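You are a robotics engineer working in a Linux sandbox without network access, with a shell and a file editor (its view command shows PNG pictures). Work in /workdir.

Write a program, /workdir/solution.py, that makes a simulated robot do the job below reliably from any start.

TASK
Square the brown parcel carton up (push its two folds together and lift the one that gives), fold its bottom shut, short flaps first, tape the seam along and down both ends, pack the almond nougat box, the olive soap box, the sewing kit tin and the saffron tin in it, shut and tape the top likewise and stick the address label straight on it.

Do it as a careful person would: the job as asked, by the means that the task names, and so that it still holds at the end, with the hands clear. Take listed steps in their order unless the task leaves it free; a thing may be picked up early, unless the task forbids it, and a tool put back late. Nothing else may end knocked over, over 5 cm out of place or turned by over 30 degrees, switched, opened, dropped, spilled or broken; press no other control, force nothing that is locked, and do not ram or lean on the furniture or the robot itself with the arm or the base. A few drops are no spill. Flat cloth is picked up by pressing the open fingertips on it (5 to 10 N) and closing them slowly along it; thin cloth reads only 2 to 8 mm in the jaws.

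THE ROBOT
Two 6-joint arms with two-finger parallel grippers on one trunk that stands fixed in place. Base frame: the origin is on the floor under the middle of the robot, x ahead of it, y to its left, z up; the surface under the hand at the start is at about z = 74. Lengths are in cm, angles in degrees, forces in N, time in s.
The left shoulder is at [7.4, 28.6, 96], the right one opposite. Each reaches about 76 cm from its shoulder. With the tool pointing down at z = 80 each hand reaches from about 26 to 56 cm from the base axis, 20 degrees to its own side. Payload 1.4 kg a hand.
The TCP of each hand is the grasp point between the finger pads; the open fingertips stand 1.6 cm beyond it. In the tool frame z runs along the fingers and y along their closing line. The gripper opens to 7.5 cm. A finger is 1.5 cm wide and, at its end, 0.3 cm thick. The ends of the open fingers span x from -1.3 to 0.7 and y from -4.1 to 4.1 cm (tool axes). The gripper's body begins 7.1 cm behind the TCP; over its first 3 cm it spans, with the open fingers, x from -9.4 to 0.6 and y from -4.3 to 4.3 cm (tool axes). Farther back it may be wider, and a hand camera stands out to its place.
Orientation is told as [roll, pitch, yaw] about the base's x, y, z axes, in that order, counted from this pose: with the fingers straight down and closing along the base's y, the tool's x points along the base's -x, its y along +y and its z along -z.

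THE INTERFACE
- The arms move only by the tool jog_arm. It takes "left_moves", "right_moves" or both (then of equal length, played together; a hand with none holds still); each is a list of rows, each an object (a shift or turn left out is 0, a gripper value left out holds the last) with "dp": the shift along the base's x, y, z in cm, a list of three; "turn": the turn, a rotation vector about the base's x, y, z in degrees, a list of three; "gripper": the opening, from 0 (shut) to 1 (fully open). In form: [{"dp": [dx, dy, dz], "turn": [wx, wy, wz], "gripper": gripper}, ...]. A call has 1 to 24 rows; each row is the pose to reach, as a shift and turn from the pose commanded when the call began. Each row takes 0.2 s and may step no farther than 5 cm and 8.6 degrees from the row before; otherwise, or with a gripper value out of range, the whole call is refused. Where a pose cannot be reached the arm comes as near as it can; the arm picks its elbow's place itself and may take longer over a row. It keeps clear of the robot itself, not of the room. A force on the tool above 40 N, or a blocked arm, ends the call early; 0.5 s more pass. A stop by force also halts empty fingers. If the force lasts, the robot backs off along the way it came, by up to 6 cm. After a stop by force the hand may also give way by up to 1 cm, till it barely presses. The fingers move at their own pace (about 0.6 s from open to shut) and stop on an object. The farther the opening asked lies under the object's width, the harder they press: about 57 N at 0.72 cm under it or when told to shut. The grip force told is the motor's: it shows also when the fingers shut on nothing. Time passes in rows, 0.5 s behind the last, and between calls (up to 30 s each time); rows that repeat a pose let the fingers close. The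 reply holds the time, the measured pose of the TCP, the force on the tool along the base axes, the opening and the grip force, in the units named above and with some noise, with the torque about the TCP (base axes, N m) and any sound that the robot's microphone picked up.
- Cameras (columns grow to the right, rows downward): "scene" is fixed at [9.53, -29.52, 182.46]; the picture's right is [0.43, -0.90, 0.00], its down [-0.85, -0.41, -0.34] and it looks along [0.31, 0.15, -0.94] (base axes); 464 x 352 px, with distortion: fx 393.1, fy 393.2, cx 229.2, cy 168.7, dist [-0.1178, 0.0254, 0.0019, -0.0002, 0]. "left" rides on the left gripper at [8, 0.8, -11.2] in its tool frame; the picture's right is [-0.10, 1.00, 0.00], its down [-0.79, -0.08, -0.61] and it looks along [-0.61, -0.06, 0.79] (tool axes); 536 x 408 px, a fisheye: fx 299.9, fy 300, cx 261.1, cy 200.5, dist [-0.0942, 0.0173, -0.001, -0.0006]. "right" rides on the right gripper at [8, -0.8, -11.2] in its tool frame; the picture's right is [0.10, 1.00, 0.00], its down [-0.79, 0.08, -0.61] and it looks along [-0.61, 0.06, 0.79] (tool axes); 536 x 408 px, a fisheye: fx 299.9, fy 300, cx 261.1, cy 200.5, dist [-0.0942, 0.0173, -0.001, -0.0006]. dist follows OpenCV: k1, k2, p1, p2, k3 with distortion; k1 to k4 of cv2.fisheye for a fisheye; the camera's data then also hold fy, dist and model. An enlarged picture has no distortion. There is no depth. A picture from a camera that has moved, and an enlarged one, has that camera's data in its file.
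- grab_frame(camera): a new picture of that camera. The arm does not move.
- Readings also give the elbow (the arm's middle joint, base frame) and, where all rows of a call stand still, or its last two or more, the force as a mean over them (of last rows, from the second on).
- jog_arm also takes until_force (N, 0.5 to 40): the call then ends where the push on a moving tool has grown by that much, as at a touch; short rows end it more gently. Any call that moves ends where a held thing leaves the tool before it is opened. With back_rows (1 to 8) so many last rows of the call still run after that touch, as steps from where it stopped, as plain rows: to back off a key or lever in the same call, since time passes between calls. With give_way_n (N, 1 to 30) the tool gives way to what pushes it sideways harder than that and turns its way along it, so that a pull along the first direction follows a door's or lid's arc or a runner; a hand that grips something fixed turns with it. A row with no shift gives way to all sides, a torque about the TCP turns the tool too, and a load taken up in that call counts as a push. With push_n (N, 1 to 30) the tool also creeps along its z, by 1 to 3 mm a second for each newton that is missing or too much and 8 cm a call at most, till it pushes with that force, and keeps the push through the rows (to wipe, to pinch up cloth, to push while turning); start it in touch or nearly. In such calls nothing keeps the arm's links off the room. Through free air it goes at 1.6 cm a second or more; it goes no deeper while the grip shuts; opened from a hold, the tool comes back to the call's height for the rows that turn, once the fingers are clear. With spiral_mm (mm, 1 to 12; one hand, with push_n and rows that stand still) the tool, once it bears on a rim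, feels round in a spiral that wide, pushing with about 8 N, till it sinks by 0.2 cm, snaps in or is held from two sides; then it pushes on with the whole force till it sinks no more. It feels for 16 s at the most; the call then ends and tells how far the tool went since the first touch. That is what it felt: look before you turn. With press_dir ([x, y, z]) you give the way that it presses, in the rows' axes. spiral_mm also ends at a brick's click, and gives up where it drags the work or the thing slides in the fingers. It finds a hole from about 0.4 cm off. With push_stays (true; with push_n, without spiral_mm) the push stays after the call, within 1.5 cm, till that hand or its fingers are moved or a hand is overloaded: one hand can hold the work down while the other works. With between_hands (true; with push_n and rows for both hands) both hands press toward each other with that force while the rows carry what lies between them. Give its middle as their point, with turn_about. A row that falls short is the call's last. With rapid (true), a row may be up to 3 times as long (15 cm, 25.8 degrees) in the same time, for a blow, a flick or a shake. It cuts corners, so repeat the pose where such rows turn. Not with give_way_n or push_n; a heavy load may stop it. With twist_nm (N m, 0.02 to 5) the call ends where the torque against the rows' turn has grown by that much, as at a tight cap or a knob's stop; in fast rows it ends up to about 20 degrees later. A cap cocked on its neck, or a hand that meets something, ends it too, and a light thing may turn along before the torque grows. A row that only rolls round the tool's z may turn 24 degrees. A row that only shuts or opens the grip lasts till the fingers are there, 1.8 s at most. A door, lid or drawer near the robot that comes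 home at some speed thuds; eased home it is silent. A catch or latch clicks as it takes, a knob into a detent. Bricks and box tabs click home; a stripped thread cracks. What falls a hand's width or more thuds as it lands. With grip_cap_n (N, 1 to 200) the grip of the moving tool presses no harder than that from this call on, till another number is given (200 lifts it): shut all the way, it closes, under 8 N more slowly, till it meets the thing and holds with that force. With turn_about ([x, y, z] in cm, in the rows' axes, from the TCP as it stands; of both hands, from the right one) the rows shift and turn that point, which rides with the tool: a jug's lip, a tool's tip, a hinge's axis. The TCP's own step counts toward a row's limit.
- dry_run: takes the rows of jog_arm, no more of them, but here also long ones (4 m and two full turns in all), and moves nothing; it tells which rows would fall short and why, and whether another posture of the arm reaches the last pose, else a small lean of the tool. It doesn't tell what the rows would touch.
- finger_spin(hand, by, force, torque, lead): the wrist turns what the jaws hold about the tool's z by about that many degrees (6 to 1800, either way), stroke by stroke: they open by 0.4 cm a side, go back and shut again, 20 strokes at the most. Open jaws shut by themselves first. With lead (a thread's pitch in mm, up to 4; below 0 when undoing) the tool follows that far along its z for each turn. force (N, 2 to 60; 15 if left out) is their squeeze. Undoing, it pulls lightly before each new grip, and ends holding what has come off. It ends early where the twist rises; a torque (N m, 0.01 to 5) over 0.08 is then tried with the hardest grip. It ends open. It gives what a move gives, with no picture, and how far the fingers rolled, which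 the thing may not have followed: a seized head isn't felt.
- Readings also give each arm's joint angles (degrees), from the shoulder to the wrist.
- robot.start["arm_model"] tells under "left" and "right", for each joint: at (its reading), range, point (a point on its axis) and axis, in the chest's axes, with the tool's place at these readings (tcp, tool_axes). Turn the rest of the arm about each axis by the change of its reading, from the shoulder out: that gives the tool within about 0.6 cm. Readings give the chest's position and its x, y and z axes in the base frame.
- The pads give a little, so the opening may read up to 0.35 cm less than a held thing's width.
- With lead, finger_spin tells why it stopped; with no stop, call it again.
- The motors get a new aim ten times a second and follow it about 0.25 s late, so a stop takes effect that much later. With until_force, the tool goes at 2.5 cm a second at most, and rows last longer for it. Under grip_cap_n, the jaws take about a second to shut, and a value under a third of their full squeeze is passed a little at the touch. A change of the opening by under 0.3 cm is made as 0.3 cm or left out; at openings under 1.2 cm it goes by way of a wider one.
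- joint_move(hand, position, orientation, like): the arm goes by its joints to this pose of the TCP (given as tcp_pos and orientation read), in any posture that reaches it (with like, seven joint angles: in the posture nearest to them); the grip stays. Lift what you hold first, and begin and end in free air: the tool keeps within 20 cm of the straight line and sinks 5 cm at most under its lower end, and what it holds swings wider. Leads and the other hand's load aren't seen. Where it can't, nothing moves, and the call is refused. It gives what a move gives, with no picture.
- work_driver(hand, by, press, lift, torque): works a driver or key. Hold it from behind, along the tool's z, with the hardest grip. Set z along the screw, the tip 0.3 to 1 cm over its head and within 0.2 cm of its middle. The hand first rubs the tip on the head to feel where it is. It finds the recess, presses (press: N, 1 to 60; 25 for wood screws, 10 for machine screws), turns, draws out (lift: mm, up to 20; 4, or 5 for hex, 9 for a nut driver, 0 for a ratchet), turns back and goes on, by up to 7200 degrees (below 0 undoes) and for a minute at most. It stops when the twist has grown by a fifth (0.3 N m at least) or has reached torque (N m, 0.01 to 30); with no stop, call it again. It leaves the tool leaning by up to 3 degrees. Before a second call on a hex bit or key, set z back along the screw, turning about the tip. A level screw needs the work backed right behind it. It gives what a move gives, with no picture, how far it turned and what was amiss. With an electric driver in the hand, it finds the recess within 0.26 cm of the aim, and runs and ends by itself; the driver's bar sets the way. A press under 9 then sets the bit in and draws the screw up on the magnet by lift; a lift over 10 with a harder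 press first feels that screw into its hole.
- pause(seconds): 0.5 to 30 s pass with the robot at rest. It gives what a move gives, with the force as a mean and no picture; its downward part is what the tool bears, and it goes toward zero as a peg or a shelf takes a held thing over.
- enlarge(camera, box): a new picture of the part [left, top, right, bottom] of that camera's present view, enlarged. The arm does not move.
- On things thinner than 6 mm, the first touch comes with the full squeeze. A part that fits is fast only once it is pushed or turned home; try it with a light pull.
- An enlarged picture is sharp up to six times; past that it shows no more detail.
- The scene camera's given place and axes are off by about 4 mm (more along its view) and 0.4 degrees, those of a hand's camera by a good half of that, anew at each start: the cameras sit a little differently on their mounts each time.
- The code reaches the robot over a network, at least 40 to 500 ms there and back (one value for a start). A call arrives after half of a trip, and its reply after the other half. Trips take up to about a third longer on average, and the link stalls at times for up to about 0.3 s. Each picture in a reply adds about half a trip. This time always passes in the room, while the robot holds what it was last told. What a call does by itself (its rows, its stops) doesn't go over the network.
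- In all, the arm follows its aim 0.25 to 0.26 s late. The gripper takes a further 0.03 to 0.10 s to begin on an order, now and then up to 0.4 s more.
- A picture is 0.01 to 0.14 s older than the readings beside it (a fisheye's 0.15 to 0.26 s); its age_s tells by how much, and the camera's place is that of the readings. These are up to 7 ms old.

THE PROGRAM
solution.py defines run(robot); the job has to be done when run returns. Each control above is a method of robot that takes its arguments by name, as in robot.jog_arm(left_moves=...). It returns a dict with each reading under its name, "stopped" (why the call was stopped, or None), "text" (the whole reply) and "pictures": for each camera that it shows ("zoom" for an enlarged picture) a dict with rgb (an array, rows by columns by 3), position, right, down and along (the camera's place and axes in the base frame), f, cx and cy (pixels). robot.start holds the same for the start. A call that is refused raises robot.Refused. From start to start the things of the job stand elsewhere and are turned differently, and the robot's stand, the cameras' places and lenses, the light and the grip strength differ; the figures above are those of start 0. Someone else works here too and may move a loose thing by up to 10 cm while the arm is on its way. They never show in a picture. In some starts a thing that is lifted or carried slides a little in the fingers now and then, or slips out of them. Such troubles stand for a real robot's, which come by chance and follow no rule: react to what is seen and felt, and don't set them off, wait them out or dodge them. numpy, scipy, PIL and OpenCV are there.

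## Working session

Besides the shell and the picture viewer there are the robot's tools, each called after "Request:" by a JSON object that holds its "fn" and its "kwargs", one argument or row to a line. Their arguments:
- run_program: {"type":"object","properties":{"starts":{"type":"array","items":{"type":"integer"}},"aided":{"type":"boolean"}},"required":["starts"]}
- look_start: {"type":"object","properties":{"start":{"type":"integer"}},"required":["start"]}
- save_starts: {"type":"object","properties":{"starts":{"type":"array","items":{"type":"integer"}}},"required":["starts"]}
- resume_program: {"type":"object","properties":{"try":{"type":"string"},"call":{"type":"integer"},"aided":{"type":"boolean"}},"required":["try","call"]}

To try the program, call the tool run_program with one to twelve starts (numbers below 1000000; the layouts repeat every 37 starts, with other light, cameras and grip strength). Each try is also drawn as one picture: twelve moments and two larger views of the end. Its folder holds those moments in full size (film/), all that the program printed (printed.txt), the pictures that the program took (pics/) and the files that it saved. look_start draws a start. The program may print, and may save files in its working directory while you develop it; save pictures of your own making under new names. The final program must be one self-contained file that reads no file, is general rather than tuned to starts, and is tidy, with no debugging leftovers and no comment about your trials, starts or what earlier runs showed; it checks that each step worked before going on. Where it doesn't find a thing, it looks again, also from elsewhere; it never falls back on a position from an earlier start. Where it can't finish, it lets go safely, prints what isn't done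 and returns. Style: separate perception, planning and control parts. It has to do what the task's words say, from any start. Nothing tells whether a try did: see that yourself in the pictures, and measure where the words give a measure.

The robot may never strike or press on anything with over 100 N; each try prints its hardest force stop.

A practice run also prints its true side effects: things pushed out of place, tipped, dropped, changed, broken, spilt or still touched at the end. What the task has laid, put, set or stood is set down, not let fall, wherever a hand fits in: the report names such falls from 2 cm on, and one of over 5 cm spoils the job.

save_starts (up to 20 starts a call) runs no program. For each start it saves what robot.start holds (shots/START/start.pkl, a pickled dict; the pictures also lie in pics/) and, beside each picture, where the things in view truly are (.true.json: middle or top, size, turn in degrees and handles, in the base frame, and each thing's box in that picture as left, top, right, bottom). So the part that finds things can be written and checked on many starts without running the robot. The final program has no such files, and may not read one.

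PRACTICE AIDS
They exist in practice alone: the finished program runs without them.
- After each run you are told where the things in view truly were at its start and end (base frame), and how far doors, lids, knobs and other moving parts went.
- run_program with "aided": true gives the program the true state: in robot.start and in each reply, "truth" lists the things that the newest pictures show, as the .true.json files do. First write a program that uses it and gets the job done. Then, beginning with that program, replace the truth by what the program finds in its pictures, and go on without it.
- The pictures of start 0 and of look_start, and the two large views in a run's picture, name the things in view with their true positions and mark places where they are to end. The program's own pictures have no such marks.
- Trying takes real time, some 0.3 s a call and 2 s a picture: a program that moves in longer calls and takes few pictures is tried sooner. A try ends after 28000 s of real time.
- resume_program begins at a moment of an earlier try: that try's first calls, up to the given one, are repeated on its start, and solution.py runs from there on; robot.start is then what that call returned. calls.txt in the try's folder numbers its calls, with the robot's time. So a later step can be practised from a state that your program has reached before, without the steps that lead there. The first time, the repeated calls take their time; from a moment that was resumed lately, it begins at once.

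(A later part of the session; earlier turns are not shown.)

```bash
cd /workdir && cat src/control.py src/strokes.py src/skills.py
```

```text
# ======================================================================================
# Control
# ======================================================================================

class Failure(Exception):
    """A step could not be done."""


def other(hand):
    return HANDS[hand == "left"]


class Arms:
    """Moves the two arms and keeps track of what they were last told."""

    def __init__(self, robot, room):
        self.robot, self.room = robot, room
        self.state = dict(robot.start)
        self.aim = {hand: self.at(hand) for hand in HANDS}
        self.held = dict.fromkeys(HANDS)
        self.weight = dict.fromkeys(HANDS)
        self.heard = []

    def at(self, hand):
        R = Rotation.from_euler("xyz", self.state[hand + "_orientation"], degrees=True).as_matrix()
        return pose(self.state[hand + "_tcp_pos"], R @ TOOL_DOWN)

    def fingertip(self, hand):
        return apply(self.at(hand), FINGER_END.mean(axis=0))

    def span(self):
        return np.linalg.norm(self.fingertip("left") - self.fingertip("right"))

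    def opening(self, hand):
        return self.state[hand + "_opening"]

    def force(self, hand):
        return vec(*self.state[hand + "_ft_force"])

    def body(self, hand, opening=None, tips=True):
        return Body(hand, self.opening(hand) if opening is None else opening, self.held[hand], tips)

    def obstacles(self, hand=None, without=()):
        """The room and, if a hand is named, the other arm as it stands."""
        balls = None if hand is None else self.body(other(hand)).at(self.at(other(hand)))
        return Obstacles(self.room.blocks(without), balls)

    def call(self, name, **arguments):
        reply = getattr(self.robot, name)(**arguments)
        self.state.update(reply)
        self.heard += [sound.strip() for sound in (reply.get("heard") or "").split(",") if sound.strip()]
        return reply

    def look(self, camera):
        return Camera(self.call("grab_frame", camera=camera)["pictures"][camera])

    def enlarge(self, camera, box):
        return Camera(self.call("enlarge", camera=camera, box=[int(b) for b in box])["pictures"]["zoom"])

    def wait(self, seconds):
        while seconds >= 0.5:
            self.call("pause", seconds=min(seconds, 30))
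            seconds -= 30

    def bearing(self, hand, T, loads=()):
        """The command that holds the hand at T with what it carries, and with these further loads."""
        carried = [] if self.weight[hand] is None else [(self.weight[hand][0] * EZ, apply(T, self.weight[hand][1]))]
        return exerting(hand, T, carried + list(loads))

    def play(self, rows, grip=None, **options):
        """Send rows of poses, as many for each hand. Returns None, or why the arms stopped short."""
        for first in range(0, len(next(iter(rows.values()))), 24):
            moves = {}
            for hand, poses in rows.items():
                A = self.aim[hand]
                jaws = {"gripper": grip[hand] / 7.5} if grip and hand in grip else {}
                moves[hand + "_moves"] = [dict(dp=(T[:3, 3] - A[:3, 3]).tolist(),
                                               turn=rotvec(T[:3, :3] @ A[:3, :3].T).tolist(), **jaws)
                                          for T in poses[first:first + 24]]
            reply = self.call("jog_arm", **moves, **options)
            stop = reply["stopped"] or next((key for key in reply if "out of reach" in key), None)
            for hand, poses in rows.items():
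                self.aim[hand] = self.bearing(hand, self.at(hand)) if stop else poses[first:first + 24][-1]
            if stop:
                return stop
        return None

    def move(self, ways, step=3.0, turn=6.0, hold=1, grip=None, **options):
        """Go through way points, a list for each hand, on straight lines and in step with each other."""
        rows = {hand: [] for hand in ways}
        last = {hand: self.aim[hand] for hand in ways}
        for k in range(max(len(way) for way in ways.values())):
            goal = {hand: way[min(k, len(way) - 1)] for hand, way in ways.items()}
            count = max(1, *(math.ceil(max(d / step, a / turn) - 1e-6) for d, a in
                             (apart(last[hand], goal[hand]) for hand in ways)))
            for hand in ways:
                rows[hand] += [blend(last[hand], goal[hand], (i + 1) / count) for i in range(count)]
            last = goal
        return self.play({hand: rows[hand] + [last[hand]] * hold for hand in ways}, grip, **options)

    def grip(self, hand, opening, force=200, hold=2):
        self.move({hand: [self.aim[hand]]}, hold=hold, grip={hand: opening}, grip_cap_n=force)
        return self.opening(hand)

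    def travel(self, goals, grip=None, without=()):
        """Bring hands to these poses through free air, round whatever is in the way."""
        for attempt in range(3):
            stop = None
            for ways in self.schedule(goals, grip or {}, without):
                ways = {hand: [self.bearing(hand, arm_frames(hand, q)[-1]) for q in way] for hand, way in ways.items()}
                slow = any(self.weight[hand] for hand in ways)
                stop = stop or self.move(ways, step=3.5 if slow else 4.8, turn=5.0 if slow else 7.5, grip=grip)
            if stop is None:
                return self.true_up(goals)
        raise Failure("an arm cannot get to where it is needed")

    def true_up(self, goals):
        """In free air: take up what the readings still differ from these poses."""
        gaps = {hand: apart(self.at(hand), T) for hand, T in goals.items()}
        astray = [hand for hand, (distance, angle) in gaps.items() if distance > 0.7 or angle > 2.5]
        for hand in astray:
            self.aim[hand] = self.bearing(hand, self.at(hand))
        if astray:
            self.move({hand: [self.bearing(hand, goals[hand])] for hand in astray})

    def schedule(self, goals, grip, without):
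        """Joint rows for the hands: together if they stay apart, else one after the other."""
        bodies = {hand: self.body(hand, max(self.opening(hand), grip.get(hand, 0))) for hand in HANDS}
        blocks, plans = self.room.blocks(without), []
        for order in itertools.permutations(goals):
            stands, ways, worst = {hand: self.at(hand) for hand in HANDS}, {}, 0.0
            for hand in order:
                obstacles = Obstacles(blocks, bodies[other(hand)].at(stands[other(hand)]))
                nodes, lack = route(bodies[hand], stands[hand], goals[hand], obstacles)
                ways[hand] = [q for qa, qb in zip(nodes, nodes[1:]) for q in joint_line(qa, qb, 6.5)]
                stands[hand], worst = goals[hand], max(worst, lack)
            plans.append((worst, ways))
            if worst < 0.3:
                break
        ways = min(plans, key=lambda plan: plan[0])[1]
        if len(ways) == 2:
            count = max(len(way) for way in ways.values())
            even = {hand: [way[math.ceil((k + 1) * len(way) / count) - 1] for k in range(count)]
                    for hand, way in ways.items()}
            if all(arms_gap(bodies["left"].at_joints(a), bodies["right"].at_joints(b)) > 2
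                   for a, b in zip(even["left"], even["right"])):
                return [even]
        return [{hand: way} for hand, way in ways.items()]


# --------------------------------------------------------------------------------------
# Strokes
# --------------------------------------------------------------------------------------

def tool_options(yaw=0.0, lean=10.0, side=0.0):
    """Tool orientations as (cost, rotation); the nearer to the one named, the cheaper."""
    return [(abs(dy) / 120 + abs(dl) / 80 + abs(ds) / 80, down(yaw + dy, lean + dl, side + ds))
            for dy in (0, -15, 15, -30, 30, -50, 50, -75, 75) for dl in (0, -15, 15, 30, 45)
            for ds in (0, -10, 10, -25, 25, -45, 45) if abs(side + ds) <= 65 and lean + dl <= 80]


def glide(carton, start, end, legs, count):
    """The carton between two (x, y, yaw, tilt) placings, always just on the table."""
    return [carton.moved(carton_pose(*(vec(*start) + s * (vec(*end) - vec(*start))), legs))
            for s in np.linspace(0, 1, count)]


def flap_hold(carton, slant, along, flip, tip=0.0, off=0.0):
    """TCP pose at the far upper flap; the hand may slant along the flap and tip outward from it."""
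    R = rot(EY, tip) @ tool_axes(-cosd(slant) * EZ - sind(slant) * EY, flip * EX)
    return carton.flap_frame("far", 0) @ pose((0, along, FLAP - 2.3 - max(tip, 0) / 30 + off), R)


def plan_carry(room, cartons):
    """The hand, and its poses before, at and after these placings of the carton, with which it holds the far flap."""
    obstacles = [room.around(carton) for carton in cartons]
    tilts = [math.degrees(math.acos(carton.T[2, 2].clip(-1, 1))) for carton in cartons]

    def poses(grip, first, last):
        tips = [max(first - tilts[0] + tilt, 0) + last * max(1 - tilt / 30, 0) for tilt in tilts]
        return ([flap_hold(cartons[0], *grip, tips[0], 5.0)] + [flap_hold(c, *grip, tip) for c, tip in zip(cartons, tips)]
                + [flap_hold(cartons[-1], *grip, last, 6.0)])

    around = [obstacles[0], *obstacles, obstacles[-1]]
    options = [(abs(slant) / 150 + abs(along) / 12 + first / 150 - last / 40, ((slant, along, flip), first, last))
               for slant in range(-60, 61, 10) for along in (0, 3, -3) for flip in (1, -1)
               for first in ((12, 24, 36) if tilts[0] > 45 else (0,)) for last in (0, -12)]
    plans = [(best_of(Body(hand, 6.0), options, lambda choice: list(zip(poses(*choice), around)), 1.4), hand) for hand in HANDS]
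    (choice, spare), hand = max(plans, key=lambda plan: min(plan[0][1], 1.4))
    print('carry', hand, choice, spare)
    return hand, poses(*choice), spare


def crease_force(side, angle, rest=-5.0):
    """The force at a flap's tip that bends it to this angle, if left alone it stands at rest."""
    torque = np.interp(angle, (12, 90), (2.1, 2.45)) * (LONG + SHORT - SIDES[side][1])
    return torque * np.clip((angle - rest) / (17 if rest < 10 else 28), 0, 1) / np.interp(angle, (50, 100), (7.2, 6.3))


def creasing(carton, hand, side, style, angle, force=0.0, low=False):
    """Command to press on a flap at this angle, near its tip or low. The style turns, skews and leans the hand."""
    turn, skew, first, shut = style
    inward, frame = -carton.outward(side), carton.flap_frame(side, angle)
    lean = np.interp(angle, (0, 90, 150), (first, shut, min(shut, 12)))
    R = rot(np.cross(inward, EZ), lean) @ rot(inward, skew) @ down(yaw_of(inward) + turn)
    point = apply(frame, (CARD / 2, 0, 4.0 if low else np.interp(angle, (50, 100), (7.2, 6.3))))
    return pressing(hand, touching(point, R, -frame[:3, 0]), -force * frame[:3, 0] + 0.3 * (0 < angle < 80) * frame[:3, 2], point)


def plan_creasing(room, sides, last):
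    """A style for each hand with which the two fold their flaps, and the room that leaves."""
    carton = room.carton
    stations = [(-40, False), (5, True), (15, False)] + [(angle, False) for angle in np.linspace(50, last, 4)]
    blocks = [room.blocks(sides.values() if angle > 0 else ()) for angle, _ in stations]
    styles = [(turn, skew, first, shut) for turn in range(-180, 180, 20) for skew in (0, -12, 12, -25, 25, -40, 40)
              for first, shut in ((45, 35), (35, 35), (22, 35), (22, 15), (22, 0))]

    def cost(hand, style):
        flank = apply(inv(carton.flap_frame(sides[hand], 5)) @ creasing(carton, hand, sides[hand], style, 5, 0, True),
                      finger_balls(0, False)[:, :3])
        rubs = np.maximum(0.3 - flank[flank[:, 2] < FLAP + 1, 0], 0).max(initial=0)
        return abs(style[0]) / 400 + abs(style[1]) / 90 + (45 - style[2]) / 120 + (35 - style[3]) / 150 + 2 * rubs

    options, plans = {hand: [(cost(hand, style), style) for style in styles] for hand in HANDS}, []
    for order in (HANDS, HANDS[::-1]):
        chosen, least, balls = {}, 99.0, [None] * len(stations)
        for hand in order:
            def poses(style, share):
                return [creasing(carton, hand, sides[hand], style, angle, share * crease_force(sides[hand], angle), low)
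                        for angle, low in stations]

            body, around = Body(hand, tips=False), [Obstacles(*pair) for pair in zip(blocks, balls)]
            chosen[hand], spare = best_of(body, options[hand], lambda style: list(zip(poses(style, 0.25), around)))
            least, balls = min(least, spare), [body.at(T) for T in poses(chosen[hand], 1)]
        plans.append((chosen, least))
    return max(plans, key=lambda plan: plan[1])


def twisting(carton, grip, angle, torque=0.0, against=0.0, off=0.0):
    """Command for the right hand to pinch the far flap and turn it in, and to bear a push from the near side."""
    slant, along, flip = grip
    frame = carton.flap_frame("far", angle)
    T = frame @ pose((0, along, FLAP - 2.5), tool_axes(sind(slant) * EY - cosd(slant) * EZ, flip * EX)) @ pose((0, 0, -off))
    couple = [(torque * frame[:3, 0], frame[:3, 3]), (-torque * frame[:3, 0], frame[:3, 3] + frame[:3, 2])]
    return exerting("right", T, couple + [(-against * carton.T[:3, 0], apply(carton.flap_frame("near", 20), (0, 0, 7)))])


def plan_twisting(room, balls):
    """The grip on the far flap that keeps the right hand clear of the room and of the left arm, and the room left."""
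    around = Obstacles(room.blocks(("far",)), balls)
    options = [(abs(slant - 45) / 100 + abs(along + 5) / 10, (slant, along, flip))
               for slant in range(20, 71, 10) for along in (-3, -5, -7, -9) for flip in (1, -1)]
    return best_of(Body("right", 3.0), options, lambda grip: [
        (twisting(room.carton, grip, angle, off=off), around) for angle, off in ((0, 6), (0, 0), (35, 0), (62, 0), (50, 6))])


def together(commands):
    return {hand: [command[hand] for command in commands] for hand in commands[0]}


def carry(arms, start, end, legs):
    room = arms.room
    cartons = glide(room.carton, start, end, legs, 10 if start[3] < 45 else 5)
    hand, (before, *way, after), spare = plan_carry(room, cartons)
    arms.travel({hand: before, other(hand): rest_pose(other(hand))}, grip={hand: 6.0})
    arms.move({hand: [way[0]]}, step=1.5)
    lifted = [arms.bearing(hand, shifted(T, 0.8 * EZ), [(1.2 * EZ, carton.T[:3, 3])]) for T, carton in zip(way, cartons)]
    risen = 0
    if start[3] < 45:
        risen = 3
        arms.grip(hand, 0, 4, hold=6)
        arms.move({hand: lifted[1:risen + 1]}, step=1.2, turn=4.0)
    arms.grip(hand, 0, 35, hold=5)
    if arms.opening(hand) < .15: raise Failure('missed')
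    arms.move({hand: lifted[risen:]}, step=2.0, turn=4.0)
    arms.move({hand: [shifted(way[-1], -0.3 * EZ)]}, step=0.6)
    room.carton = cartons[-1]
    arms.grip(hand, 3.5)
    arms.move({hand: [after]}); crep(arms, 'stands')


def lay_down(arms, start, end):
    room = arms.room
    spot = vec(-5.5, 0, 0.5)
    first, last = room.carton, room.carton.moved(carton_pose(*end, 0) @ pose(R=rot(EY, 180)))
    turned = lambda hand, R, yaw: rot(EZ, 0.5 * (yaw - start[2])) @ R
    p0, p1 = apply(first.T, spot), apply(last.T, spot)
    top = TABLE + 21.0
    path = [(p0, start[2]), (np.r_[0.7 * p0[:2] + 0.3 * p1[:2], top], start[2]), (np.r_[p1[:2], top], end[2]), (p1 + 3 * EZ, end[2]), (p1, end[2])]
    def command(hand, R, middle, yaw, force, out=0.0):
        inward = MIRROR[hand] * heading(yaw + 90)
        point = middle - inward * (LONG / 2 + 0.1 + out)
        return pressing(hand, touching(point, turned(hand, R, yaw), inward), force * inward + 0.6 * (force > 0) * EZ, point)
    axes = {}
    for hand in HANDS:
        A, B = room.around(first), room.around(last)
        def stroke(R):
            return [(command(hand, R, *path[0], 0, 3), A), (command(hand, R, *path[0], 0), A), (command(hand, R, *path[-1], 0), B),
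                    (command(hand, R, *path[2], 0), B), (command(hand, R, *path[-1], 0, 3), B)]
        axes[hand], spare = best_of(Body(hand, tips=False), tool_options(start[2] / 2, 10, MIRROR[hand] * 55), stroke, 1.2)
        print(hand, spare, axes[hand][:, 2])
    both = lambda *a: {hand: command(hand, axes[hand], *a) for hand in HANDS}
    arms.travel(both(*path[0], 0, 3), grip=dict.fromkeys(HANDS, 0))
    arms.move(together([both(*path[0], 0), both(*path[0], 15)]), step=1.2, turn=3, grip_cap_n=200); boxrep(arms, 'pinched')
    arms.move(together([both(*p, 15) for p in path[1:3]]), step=1.2, hold=3); boxrep(arms, 'hang')
    arms.move(together([both(*p, 15) for p in path[3:]]), step=1.0); boxrep(arms, 'laid')
    arms.move(together([both(*path[-1], 0), both(*path[-1], 0, 3)]), step=1.2, turn=3); boxrep(arms, 'free')
    room.carton = Carton(carton_pose(*end, 0), 0, 90)


SHORT_FLAPS, LONG_FLAPS = dict(left="left", right="right"), dict(left="near", right="far")


class Folding:
    """Bends two opposite flaps in, one with each hand."""

    def __init__(self, arms, sides, last):
        self.arms, self.sides, self.last, self.carton = arms, sides, last, arms.room.carton
        self.styles, spare = plan_creasing(arms.room, sides, last); print('styles', self.styles, round(spare, 1))
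        self.rests = dict.fromkeys(HANDS, -5)

    def bending(self, hand, angle, more=0.0):
        side = self.sides[hand]
        return creasing(self.carton, hand, side, self.styles[hand], angle, crease_force(side, angle, self.rests[hand]) + more)

    def backed(self, hand, angle):
        backer = other(hand)
        push = crease_force(self.sides[hand], angle, self.rests[hand]) * cosd(angle)
        stands = self.rests[backer] + 1.5 * push if angle > -20 else -45
        return {hand: self.bending(hand, angle), backer: creasing(
            self.carton, backer, self.sides[backer], self.styles[backer], stands, push / cosd(stands), angle > -40)}

    def approach(self, hands=HANDS):
        self.arms.travel({hand: self.bending(hand, -40) for hand in hands}, grip=dict.fromkeys(hands, 0))

    def bend(self, angles, hands=HANDS, step=1.2):
        self.arms.move({hand: [self.bending(hand, angle) for angle in angles] for hand in hands}, step=step, turn=4.0)
        self.carton.upper.update({self.sides[hand]: angles[-1] for hand in hands}); crep(self.arms, f'bent {angles[-1]}')

    def break_creases(self):
        """Each crease is first broken alone, while the other hand backs the carton up."""
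        for hand in HANDS[::-1]:
            self.arms.move(together([self.backed(hand, angle) for angle in BREAKING]), step=1.2, turn=4.0); crep(self.arms, 'broken')
            self.rests[hand] = 30
            self.arms.move(together([self.backed(hand, angle) for angle in (45, 30, 20)]), step=1.5, turn=4.0, hold=0)

    def let_go(self, hands=HANDS, first=None, rest=None):
        rest = rest or 0.6 * self.last
        self.rests.update(dict.fromkeys(hands, rest))
        ways = {hand: [self.bending(hand, angle) for angle in np.arange(first or self.last - 10, rest - 26, -10)] for hand in hands}
        self.arms.move({hand: way + [shifted(way[-1], 3 * EZ)] for hand, way in ways.items()}, step=2.5)
        self.carton.upper.update({self.sides[hand]: rest for hand in hands}); crep(self.arms, 'let go')


BREAKING = (-18, -5, 4, 12, 20, 30, 40, 50, 60)


def fold_flaps(arms, sides, last, seconds):
    folding = Folding(arms, sides, last)
    folding.approach()
    folding.break_creases()
    folding.bend(range(20, last + 1, 10))
    arms.wait(seconds)
    folding.let_go()


def fold_top(arms, resume=False):
    short = Folding(arms, SHORT_FLAPS, 140)
    carton = short.carton
    if not resume:
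        short.approach()
        short.break_creases()
        short.bend(range(20, 111, 10))
        short.bend((120, 130, 140), ["right"])
        arms.wait(10)
        short.let_go(["right"], rest=95)
    long = Folding(arms, LONG_FLAPS, 100)
    grip, spare = plan_twisting(arms.room, arms.body("left").at(arms.at("left"))); print(grip, spare)
    arms.travel({"right": twisting(carton, grip, 0, off=6)}, grip={"right": 4.5})
    arms.move({"right": [twisting(carton, grip, 0)]}, step=1.5)
    arms.grip("right", 0, 200, hold=4); crep(arms, f'pinched {arms.opening("right")}')
    arms.move({"right": [twisting(carton, grip, angle, 55) for angle in range(10, 61, 10)]}, step=1.2, turn=4.0); crep(arms, 'twisted')
    carton.upper["far"] = 60
    short.let_go(["left"], 105, 88)
    long.approach(["left"])
    arms.move(together([{"left": long.bending("left", angle), "right": twisting(
        carton, grip, 60, 55, 0.8 * crease_force("near", angle) * cosd(angle))} for angle in BREAKING]), step=1.2, turn=4.0); crep(arms, 'near')
    carton.upper.update(near=55, far=38)
    long.rests.update(left=30, right=30)
    arms.move({"left": [long.bending("left", 50)], "right": [twisting(carton, grip, 42)]}, step=1.2, turn=4.0)
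    arms.grip("right", 3.0)
    arms.move({"right": [twisting(carton, grip, 42, off=6)]}); crep(arms, 'off')
    arms.travel({"right": long.bending("right", 5)}, grip={"right": 0})
    long.bend((20, 30, 40, 50), ["right"])
    long.bend(range(60, 101, 10))
    arms.wait(8)
    long.let_go(rest=53)
```

```bash
cd /workdir && cat src/tape.py src/pack.py src/dev.py; grep -n "^def run" -A40 solution.py | cut -c1-250
```

```text
# --------------------------------------------------------------------------------------
# Taping. The gun's frame has x from the handle to the roller and z along the roller
# --------------------------------------------------------------------------------------

ROLLER, ROLLER_RADIUS, ROLL, GUN_WEIGHT = vec(14.1, -5.1, 0), 1.25, vec(3.7, 0.9, 0), 4.0
GUN_BODY = np.array([(x, -1.7, 0, 1.6) for x in (-14, -11, -8, -5)] + [(9.5, -4, 0, 2.9)]
                    + [(3.7 + 3.4 * cosd(a), 0.9 + 3.4 * sind(a), z, 2.0) for a in range(0, 360, 45) for z in (-0.9, 0.9)])
TOP, END = WALL / 2 + CARD, (LONG + CARD) / 2
UPRIGHT_GRIP = pose((-11.0, -1.7, -1.0), rot(EY, -10))


def seam_station(carton, along, drop=0.0, face=0.0, tilt=0.0, off=0.0):
    """Gun pose with the roller on the seam's line, and the way in which it presses there.

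    The tape runs along the carton's -y; face is -90 on the first wall, 0 on top, 90 on the last wall."""
    ahead = -carton.T[:3, 1]
    normal = cosd(face) * EZ + sind(face) * ahead
    centre = apply(carton.T, (0, -along, TOP - drop)) + (ROLLER_RADIUS + off) * normal
    x, y = -cosd(tilt) * EZ - sind(tilt) * ahead, -cosd(tilt) * ahead + sind(tilt) * EZ
    return pose(centre, np.column_stack([x, y, np.cross(x, y)])) @ pose(-ROLLER), -normal


def rolling(carton, grip, along, drop, face, tilt, force, off=0.0):
    """Command for the left hand, which holds the gun with this grip, to press the roller on the seam's line."""
    gun, push = seam_station(carton, along, drop, face, tilt, off)
    return exerting("left", gun @ grip, [(GUN_WEIGHT * EZ, apply(gun, (2, 0, 0))), (force * push, apply(gun, ROLLER))])


# Stations are (along, drop, face, tilt, force, distance off the surface)
BEFORE_FIRST, BEFORE_LAST = (-END, 5.5, -90, -44, 0, 3), (END, 4.5, 90, 47, 0, 3)
UP_FIRST_WALL = [(-END, 5.5, -90, -44, 5), (-END, 0.5, -90, -44, 5)]
ONTO_TOP = [(-END, -1, -90, -42, 4), (-END, -2.5, -90, -38, 1), (-11.3, 0, 0, -34, 0, 1), (-11.3, 0, 0, -32, 6)]
FIRST_HALF = [(-3, 0, 0, -22, 6)]
SECOND_HALF = [(4, 0, 0, -2, 6), (END, 0, 0, 20, 6), (END + 3.5, 0, 0, 26, 5)]
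DOWN_LAST_WALL = [(END, 4.5, 90, 47, 5), (END, 0.8, 90, 47, 5), (END, 5.5, 90, 47, 5)]
CUT = [(END, 5, 90, 26, 4), (END, 4, 90, 28, 0, 2.5), (END, -9, 90, 15, 0, 2.5)]
FIRST_LEG = [BEFORE_FIRST, UP_FIRST_WALL[0], ONTO_TOP[0], ONTO_TOP[-1], *FIRST_HALF]
LAST_LEG = [*FIRST_HALF, *SECOND_HALF, BEFORE_LAST, *DOWN_LAST_WALL[1:], CUT[-1]]


def seam_hold(carton, along, style, force=0.0, off=0.0):
    """Command for the open right hand to press both long flaps down."""
    turn, lean = style
    R = rot(carton.T[:3, 0], lean) @ down(carton.yaw + 90 + turn)
    point = apply(carton.T, (0, -along, TOP + off))
    return pressing("right", touching(point, R, -EZ), -force * EZ, point)


def edge_hold(carton, along, R, force=0.0, off=0.0):
    """Command for the shut right hand to hold the carton down beside the tape."""
    point = apply(carton.T, (SHORT / 2 - 2, -along, TOP + off))
    return pressing("right", touching(point, R, -EZ), -force * EZ, point)


def plan_taping(room, carton, grip):
    """How the right hand holds the shut carton for the two legs of the tape, and the room that is left."""
    gun = Body("left", 2.2, placed(inv(grip), GUN_BODY), tips=False)
    blocks, free = room.blocks(("carton",)) + carton.blocks(), Obstacles(room.blocks(("carton",)))
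    legs = [[rolling(carton, grip, *station) for station in leg] for leg in (FIRST_LEG, LAST_LEG)]
    stands = [[seam_station(carton, *station[:4], *station[5:])[0] @ grip for station in leg] for leg in (FIRST_LEG, LAST_LEG)]
    spare = margin(gun, [(T, free) for leg in legs + stands for T in leg])
    around = [Obstacles(room.blocks(("carton",)), np.vstack([gun.at(T) for T in a + b])) for a, b in zip(legs, stands)]
    options = [(abs(along - 3) / 8 + abs(lean - 30) / 80 + abs(turn) / 400, (along, (turn, lean)))
               for along in (1, 3, 5, 7) for lean in (0, 15, 30, 45) for turn in (0, 180)]
    seam, first = best_of(Body("right", 7.5), options, lambda c: [
        (seam_hold(carton, *c, force, off), around[0]) for force, off in ((0, 8), (0, 0), (12, 0))])
    options = [(cost + abs(along) / 12, (along, R)) for along in (0, -4, 4, 7) for cost, R in tool_options(20, 20, 35)]
    edge, last = best_of(Body("right"), options, lambda c: [
        (edge_hold(carton, *c, force, off), around[1]) for force, off in ((0, 3), (0, 0), (12, 0))])
    return seam, edge, (spare, first, last)


def take_gun(arms):
    """Take the gun lightly by the end of its handle, let it swing down as the hand tips up, and clamp it."""
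    room = arms.room
    yaw, start = yaw_of(room.gun[:3, 0]), apply(room.gun, (-9.7, -1.7, 0))
    arms.travel({"left": pose(start + 8 * EZ, down(yaw)), "right": rest_pose("right")}, grip={"left": 6})
    arms.move({"left": [pose(start, down(yaw))]}, step=2, hold=2)
    arms.grip("left", 0, 15, hold=5)
    room.things.pop("gun")
    way = [pressing("left", pose((start[0] + share * (54 - start[0]), start[1], z), down(yaw, lean)), force * EZ)
           for share, z, lean, force in ((0, 82, 0, 2), (0.1, 91, 10, 2), (0.3, 99, 30, 3), (0.5, 106, 55, 4), (0.8, 111, 90, 4), (1, 116, 118, 4))]
    arms.move({"left": way[:3]}, step=1.5, turn=4)
    arms.move({"left": way[3:]}, step=1.5, turn=4, hold=3); griprep(arms, 'hangs')
    arms.grip("left", 0, 200, hold=3)
    arms.held["left"], arms.weight["left"] = placed(inv(UPRIGHT_GRIP), GUN_BODY), (GUN_WEIGHT, apply(inv(UPRIGHT_GRIP), (2, 0, 0)))
    return inv(sight_gun(arms, arms.at("left") @ inv(UPRIGHT_GRIP))) @ arms.at("left")


def return_gun(arms, home, grip):
    """Let the gun swing part of the way back in the fingers, stand its nose on the table and lay it down."""
    yaw, nose = yaw_of(home[:3, 0]), apply(home, (15.3, 0, -2.9))
    handle = apply(home, (grip[0, 3] - 0.5, -1.7, 0))

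    def hanging(x, z, lean):
        return pressing("left", pose((x, handle[1], z), down(yaw, lean)), GUN_WEIGHT * EZ)

    def lowering(tilt, lean, force, up=0.0):
        at = apply(turn_about(nose, home[:3, 1], tilt), handle) + up * EZ
        return pressing("left", pose(at, down(yaw, lean)), force * EZ)

    arms.travel({"left": pose((52, handle[1], 114), down(yaw, 105))}); griprep(arms)
    arms.held["left"] = arms.weight["left"] = None
    arms.grip("left", 0, 15, hold=3)
    arms.move({"left": [hanging(48, 108, 60), hanging(45, 106, 28)]}, step=1.5, turn=4, hold=2); griprep(arms, 'back')
    arms.grip("left", 0, 200, hold=3)
    arms.move({"left": [lowering(66, 70, 6, 5), lowering(66, 70, 1)]}, step=1.5, turn=4, hold=2); griprep(arms, 'nose'); print(apply(true_gun(arms, False), (15.3, 0, -2.9)), nose)
    arms.move({"left": [lowering(55, 60, -1), lowering(45, 40, -1)]}, step=1.5, turn=4, grip={"left": 0}, grip_cap_n=18); griprep(arms, '45')
    arms.move({"left": [lowering(tilt, lean, 0) for tilt, lean in ((35, 22), (25, 8), (12, 0), (0, 0))]}, step=1.5, turn=4, hold=2); griprep(arms, '0')
    arms.grip("left", 6)
    arms.move({"left": [shifted(arms.aim["left"], 9 * EZ)]})
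    arms.room.things["gun"] = gun_blocks(home)


def gun_blocks(gun):
    return [block(gun @ pose(middle), size) for middle, size in
            (((-9, -1.7, 0), (13, 3, 3)), (ROLL, (11, 11, 5.8)), ((12, -3.5, 0), (7, 6, 5.8)))]


class Taping:
    """Runs the gun in the left hand along the seam while the right hand holds the carton."""

    def __init__(self, arms, grip):
        self.arms, self.grip, self.aside = arms, grip, 0.0
        self.carton = arms.room.carton

    def roll(self, stations, **options):
        """Go through these stations. Tells whether tape was heard coming off the roll."""
        self.arms.heard = []
        way = [shifted(rolling(self.carton, self.grip, *station), self.aside * self.carton.T[:3, 0]) for station in stations]
        self.arms.move({"left": way}, **{"step": 1.0, "turn": 4.0, "hold": 0, **options})
        heard = list(self.arms.heard); rollrep(self.arms, ' '.join(f'{v:.0f}' for v in stations[-1][:5]))
        return "rip" in heard

    def astray(self):
        """How far the roller is beside the seam, by the arm's readings."""
        return apply(inv(self.carton.T) @ self.arms.at("left") @ inv(self.grip), ROLLER)[0]

    def sight(self):
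        self.grip = inv(sight_gun(self.arms, self.arms.at("left") @ inv(self.grip))) @ self.arms.at("left")

    def line_up(self, station):
        self.roll([station], step=1.5)
        self.sight()
        for attempt in range(3):
            self.roll([station], hold=1)
            if abs(self.astray()) < 0.3:
                break
            self.aside -= self.astray()

    def run(self):
        arms, carton = self.arms, self.carton
        seam, edge, spare = plan_taping(arms.room, carton.shut(), self.grip); print('taping', seam, edge[0], edge[1][:, 2], np.round(spare, 1))
        arms.travel({"right": seam_hold(carton, *seam, 0, 8.5)}, grip={"right": 7.5})
        arms.move({"right": [seam_hold(carton, *seam, force, off) for force, off in ((0, 5), (8, 3.5), (12, 0))]}, step=1.2)
        arms.room.carton = carton.shut()
        arms.travel({"left": seam_station(carton, *BEFORE_FIRST[:4], 5)[0] @ self.grip})
        self.line_up(BEFORE_FIRST)
        self.roll(UP_FIRST_WALL)
        self.roll(ONTO_TOP)
        self.roll(FIRST_HALF)
        arms.move({"right": [seam_hold(carton, *seam, 0, 0), seam_hold(carton, *seam, 0, 3)]}, step=2, hold=0)
        arms.move({"right": [edge_hold(carton, *edge, force, off) for force, off in ((0, 3), (0, 0), (12, 0))]}, step=2, grip={"right": 0})
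        self.sight()
        self.aside -= self.astray()
        self.roll(SECOND_HALF[:1]); self.roll(SECOND_HALF[1:2]); self.roll(SECOND_HALF[2:])
        self.line_up(BEFORE_LAST)
        self.roll(DOWN_LAST_WALL)
        self.roll(CUT, step=2)
        self.roll([(-8, 0, 0, -8, 0, 7)], step=3)
        arms.move({"right": [edge_hold(carton, *edge, 0, 4)]})
        arms.travel({"right": rest_pose("right")})


# --------------------------------------------------------------------------------------
# Packing. A good's frame lies in its middle, y along its length
# --------------------------------------------------------------------------------------

NOUGAT, SOAP, SEWING, SAFFRON = "almond nougat box", "olive soap box", "sewing kit tin", "saffron tin"
GOODS = {NOUGAT: (5.0, 12.5, 2.6), SOAP: (5.4, 8.5, 3.4), SEWING: (5.6, 9.2, 2.4), SAFFRON: (4.6, 6.6, 2.4)}
# Where the hand lets go in the carton (across, along, above the floor, lean), and how far off its middle it may hold the good
SLOTS = {NOUGAT: (-4.0, 1.7, 0, 16), SOAP: (3.8, 1.7, 0, 16), SEWING: (-3.8, 1.9, 2.6, 15), SAFFRON: (3.7, 1.7, 3.4, 15)}
HOLDS = {NOUGAT: (0, -1, -2, -3), SOAP: (0, 1, -1, -2), SEWING: (0, -1, -2), SAFFRON: (0, -1)}


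def good_grip(good, size, along, lean, turn=0.0, tilt=0.0):
    """TCP pose at a good, off its middle by along; the hand may be turned against it and tilted sideways."""
    frame = good @ pose((0, 0, 2.0 - size[2] / 2), rot(EZ, 180 * (abs(turn) > 90))) @ pose((0, along, 0))
    return frame @ pose(R=rot(EZ, wrap(turn, 180)) @ rot(EY, tilt) @ down(90, lean))


def inside(carton, across, along, height, lean):
    """TCP pose in the open carton, tilted away from the wall beside it."""
    return carton.T @ pose((across, along, height + 3.35 - WALL / 2), rot(EY, -14 * np.sign(across)) @ down(90, lean))


def stowing(carton, across, along, height, lean):
    """TCP poses above, on the way to and at a slot. The hand enters amid the flaps."""
    amid = 0.17 * lean - 0.9
    return [inside(carton, *station) for station in (
        (0.4 * across, 2, 20.5, 28), (0.4 * across, amid, 12, lean), (0.7 * across, amid, 6 + height / 2, lean),
        (across, along, 3.5 + height * 0.7, lean), (across, along, height, lean))]


def plan_fetching(room, name):
    """Poses above and at a good with a grip that suits its slot, and the room that they leave."""
    size, good, table = GOODS[name], room.goods[name], Obstacles(room.blocks((name, "table")))
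    options = [(rank / 8 + abs(more) / 40 + abs(tilt) / 25 + abs(wrap(turn, 180)) / 40, (along, SLOTS[name][3] + more, turn, tilt))
               for rank, along in enumerate(HOLDS[name]) for more in (0, 10, -10, -18, 20, 30)
               for turn in (0, 180, 25, -25, 155, -155) for tilt in (0, -12, 12)]

    def fetching(choice):
        return [shifted(good_grip(good, size, *choice), up * EZ) for up in (6.5, 0)]

    choice, spare = best_of(Body("right", 7.5), options, lambda choice: [(T, table) for T in fetching(choice)], 1.0)
    return fetching(choice), spare, choice


def pack(arms, name):
    room, size = arms.room, GOODS[name]
    fetch, spare, info = plan_fetching(room, name); print(name, round(spare, 1), np.round(info, 1))
    stow = stowing(room.carton, *SLOTS[name])
    arms.travel({"right": fetch[0], "left": rest_pose("left")}, grip={"right": min(size[0] + 2, 7.5)})
    arms.move({"right": [fetch[1]]}, step=1.5, hold=2)
    width = arms.grip("right", 0, 14, hold=5)
    room.things.pop(name)
    arms.held["right"] = placed(inv(fetch[1]) @ room.goods[name], np.array([(0, y, 0, size[0] / 2) for y in (1 - size[1] / 2, 0, size[1] / 2 - 1)]))
    arms.move({"right": [fetch[0]]}, step=1.5)
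    arms.travel({"right": stow[0]})
    arms.move({"right": stow[1:]}, step=1.5, hold=2); arms.show(f'in {width}', ['right'])
    arms.grip("right", width + 1.1)
    arms.held["right"] = None
    arms.move({"right": stow[-2::-1]}, step=2)


# ---- development only ----
import pickle
np.set_printoptions(suppress=True, linewidth=200, precision=2)
_Arms = Arms
class Arms(_Arms):
    def __init__(self, robot, room):
        super().__init__(robot, room)
        self.n = globals().get('N0', 0); self.log = []; self.extra = None
        if globals().get('AIM0'): self.aim = {h: np.array(T) for h, T in AIM0.items()}
    def call(self, name, **k):
        r = super().call(name, **k); self.n += 1
        if r.get('heard') and 'rip' not in r['heard']: print('  HEARD', self.n, r['heard'])
        if r.get('stopped'): print('  STOP', self.n, r['stopped'][:110])
        for key in r:
            if 'out of reach' in key: print('  SHORT', self.n, key[:5], r[key][:110])
        return r
    def play(self, rows, grip=None, **o):
        for h, P in rows.items():
            m = min((reach(h, T), k) for k, T in enumerate(P))
            if m[0] < -1.5: print('  !! reach', self.n, h, round(m[0], 1), np.round(joints_for(h, P[m[1]])[0]))
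        s = super().play(rows, grip, **o)
        self.log.append((self.n, dict(self.aim))); pickle.dump(self.log, open('log.pkl', 'wb'))
        return s
    def truth(self):
        return {t["name"].replace("brown parcel carton ", ""): t for t in self.state.get("truth", [])}
    def show(self, tag="", hands=HANDS):
        s = f"[{self.n}] {tag}"
        for h in hands:
            T, A = self.at(h), self.aim[h]
            s += f" | {h[0]} {np.round(T[:3, 3], 1)} e{np.round(T[:3, 3] - A[:3, 3], 1)} r{np.round(rotvec(T[:3, :3] @ A[:3, :3].T), 0)} F{np.round(self.force(h), 0)} o{self.opening(h)}"
        print(s)
    def zoom_at(self, P, r):
        if not hasattr(self, 'scene'): self.scene = self.look('scene')
        s = self.scene; u, v = s.project(np.array(P, float)); k = r * s.f[0] / np.linalg.norm(np.array(P) - s.T[:3, 3])
        return self.enlarge("scene", [max(0, u - k), max(0, v - k * .76), min(464, u + k), min(352, v + k * .76)])
_route = route
def route(body, A, B, obstacles):
    nodes, lack = _route(body, A, B, obstacles)
    if lack > .8: print('  route lacks', body.hand, round(lack, 1), len(nodes))
    return nodes, lack
def leaflet_blocks(foot, y, yaw=0):
    return [block(pose((foot, y, TABLE), rot(EZ, yaw) @ rot(EY, 32)) @ pose((5, 0, 15.5)), (10, 41, 31.5))]
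def room7():
    r = Room()
    r.things.update(wall=[span((-40, 54, 60), (120, 90, 170))], leaflet=leaflet_blocks(72, -3.5), gun=[block(pose((48, 26.3, 76.9)), (30.7, 12.5, 5.8))], feeder=[block(pose((53.1, 42.5, 77.7)), (16, 12, 7.6))],
                    goods=[span((30, -55, 74), (66, -27, 77.6))], rest=[span((30, -100, 74), (70, -55, 82))])
    return r
def flaps(a, tag=''):
    a.look('scene'); T = a.truth()
    print(f"[{a.n}] {tag}", {k.replace(" flap", "").replace("bottom", "b").replace("top", "t"): round(t["now"]) for k, t in T.items() if "now" in t and (abs(t["now"]) > 3 and "back wall" not in k)}, T.get("inside", {}).get("top"), T.get("inside", {}).get("yaw"))
def boxrep(a, tag=''):
    a.look('scene'); T = a.truth(); g = lambda k, f: T.get(k, {}).get(f)
    ax = g('left wall', 'axis') or g('right wall', 'axis') or [0, 0, 0]
    print(f'[{a.n}]', tag, 'L', g('left wall', 'centre'), 'R', g('right wall', 'centre'), 'sq', g('left wall', 'now') or g('right wall', 'now'), 'tilt', round(math.degrees(math.atan2(ax[2], -ax[0]))),
          '| tips', *[np.round(a.fingertip(h), 1) for h in HANDS], 'F', *[np.round(a.force(h)) for h in HANDS])
def crep(a, tag=''):
    a.look('scene'); T = a.truth(); C = inv(a.room.carton.T); s = ''
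    for k, t in T.items():
        if 'now' in t and ('wall' in k and 'back' not in k or 'flap' in k and t['pivot'][2] > a.room.carton.T[2, 3]):
            s += f" {k.split()[0][0]}{k.split()[1][0]} {t['now']:.0f}" + (f"@{np.round(apply(C, t['pivot'])[:2], 1)}" if 'flap' in k else '')
    print(f'[{a.n}]', tag, s, '| tips', *[np.round(apply(C, a.fingertip(h)) - 5.05 * EZ, 1) for h in HANDS], 'F', *[np.round(C[:3, :3] @ a.force(h)) for h in HANDS])
def load_room(a):
    a.room.__dict__.update(ROOM); a.room.things['trunk'] = Room().things['trunk']
1446:def run(robot):
1447-    a=Arms(robot,Room()); load_room(a)
1448-    for k in GOODS: a.room.things.pop(k)
1449-    a.room.carton=Carton(carton_pose(42.2,1,-45.6,90,CARD),0,90); a.room.carton.upper.update(left=110,right=95)
1450-    fold_top(a,True); true_box(a,CARD)
1451-    if min(t['now'] for k,t in a.truth().items() if 'top flap' in k)<35: return
1452-    home=a.room.gun; t=Taping(a,take_gun(a)); t.run(); a.zoom_at(a.room.carton.T[:3,3],20)
1453-    return_gun(a,home,UPRIGHT_GRIP); park(a); true_box(a,CARD); a.zoom_at(a.room.carton.T[:3,3],20)
```

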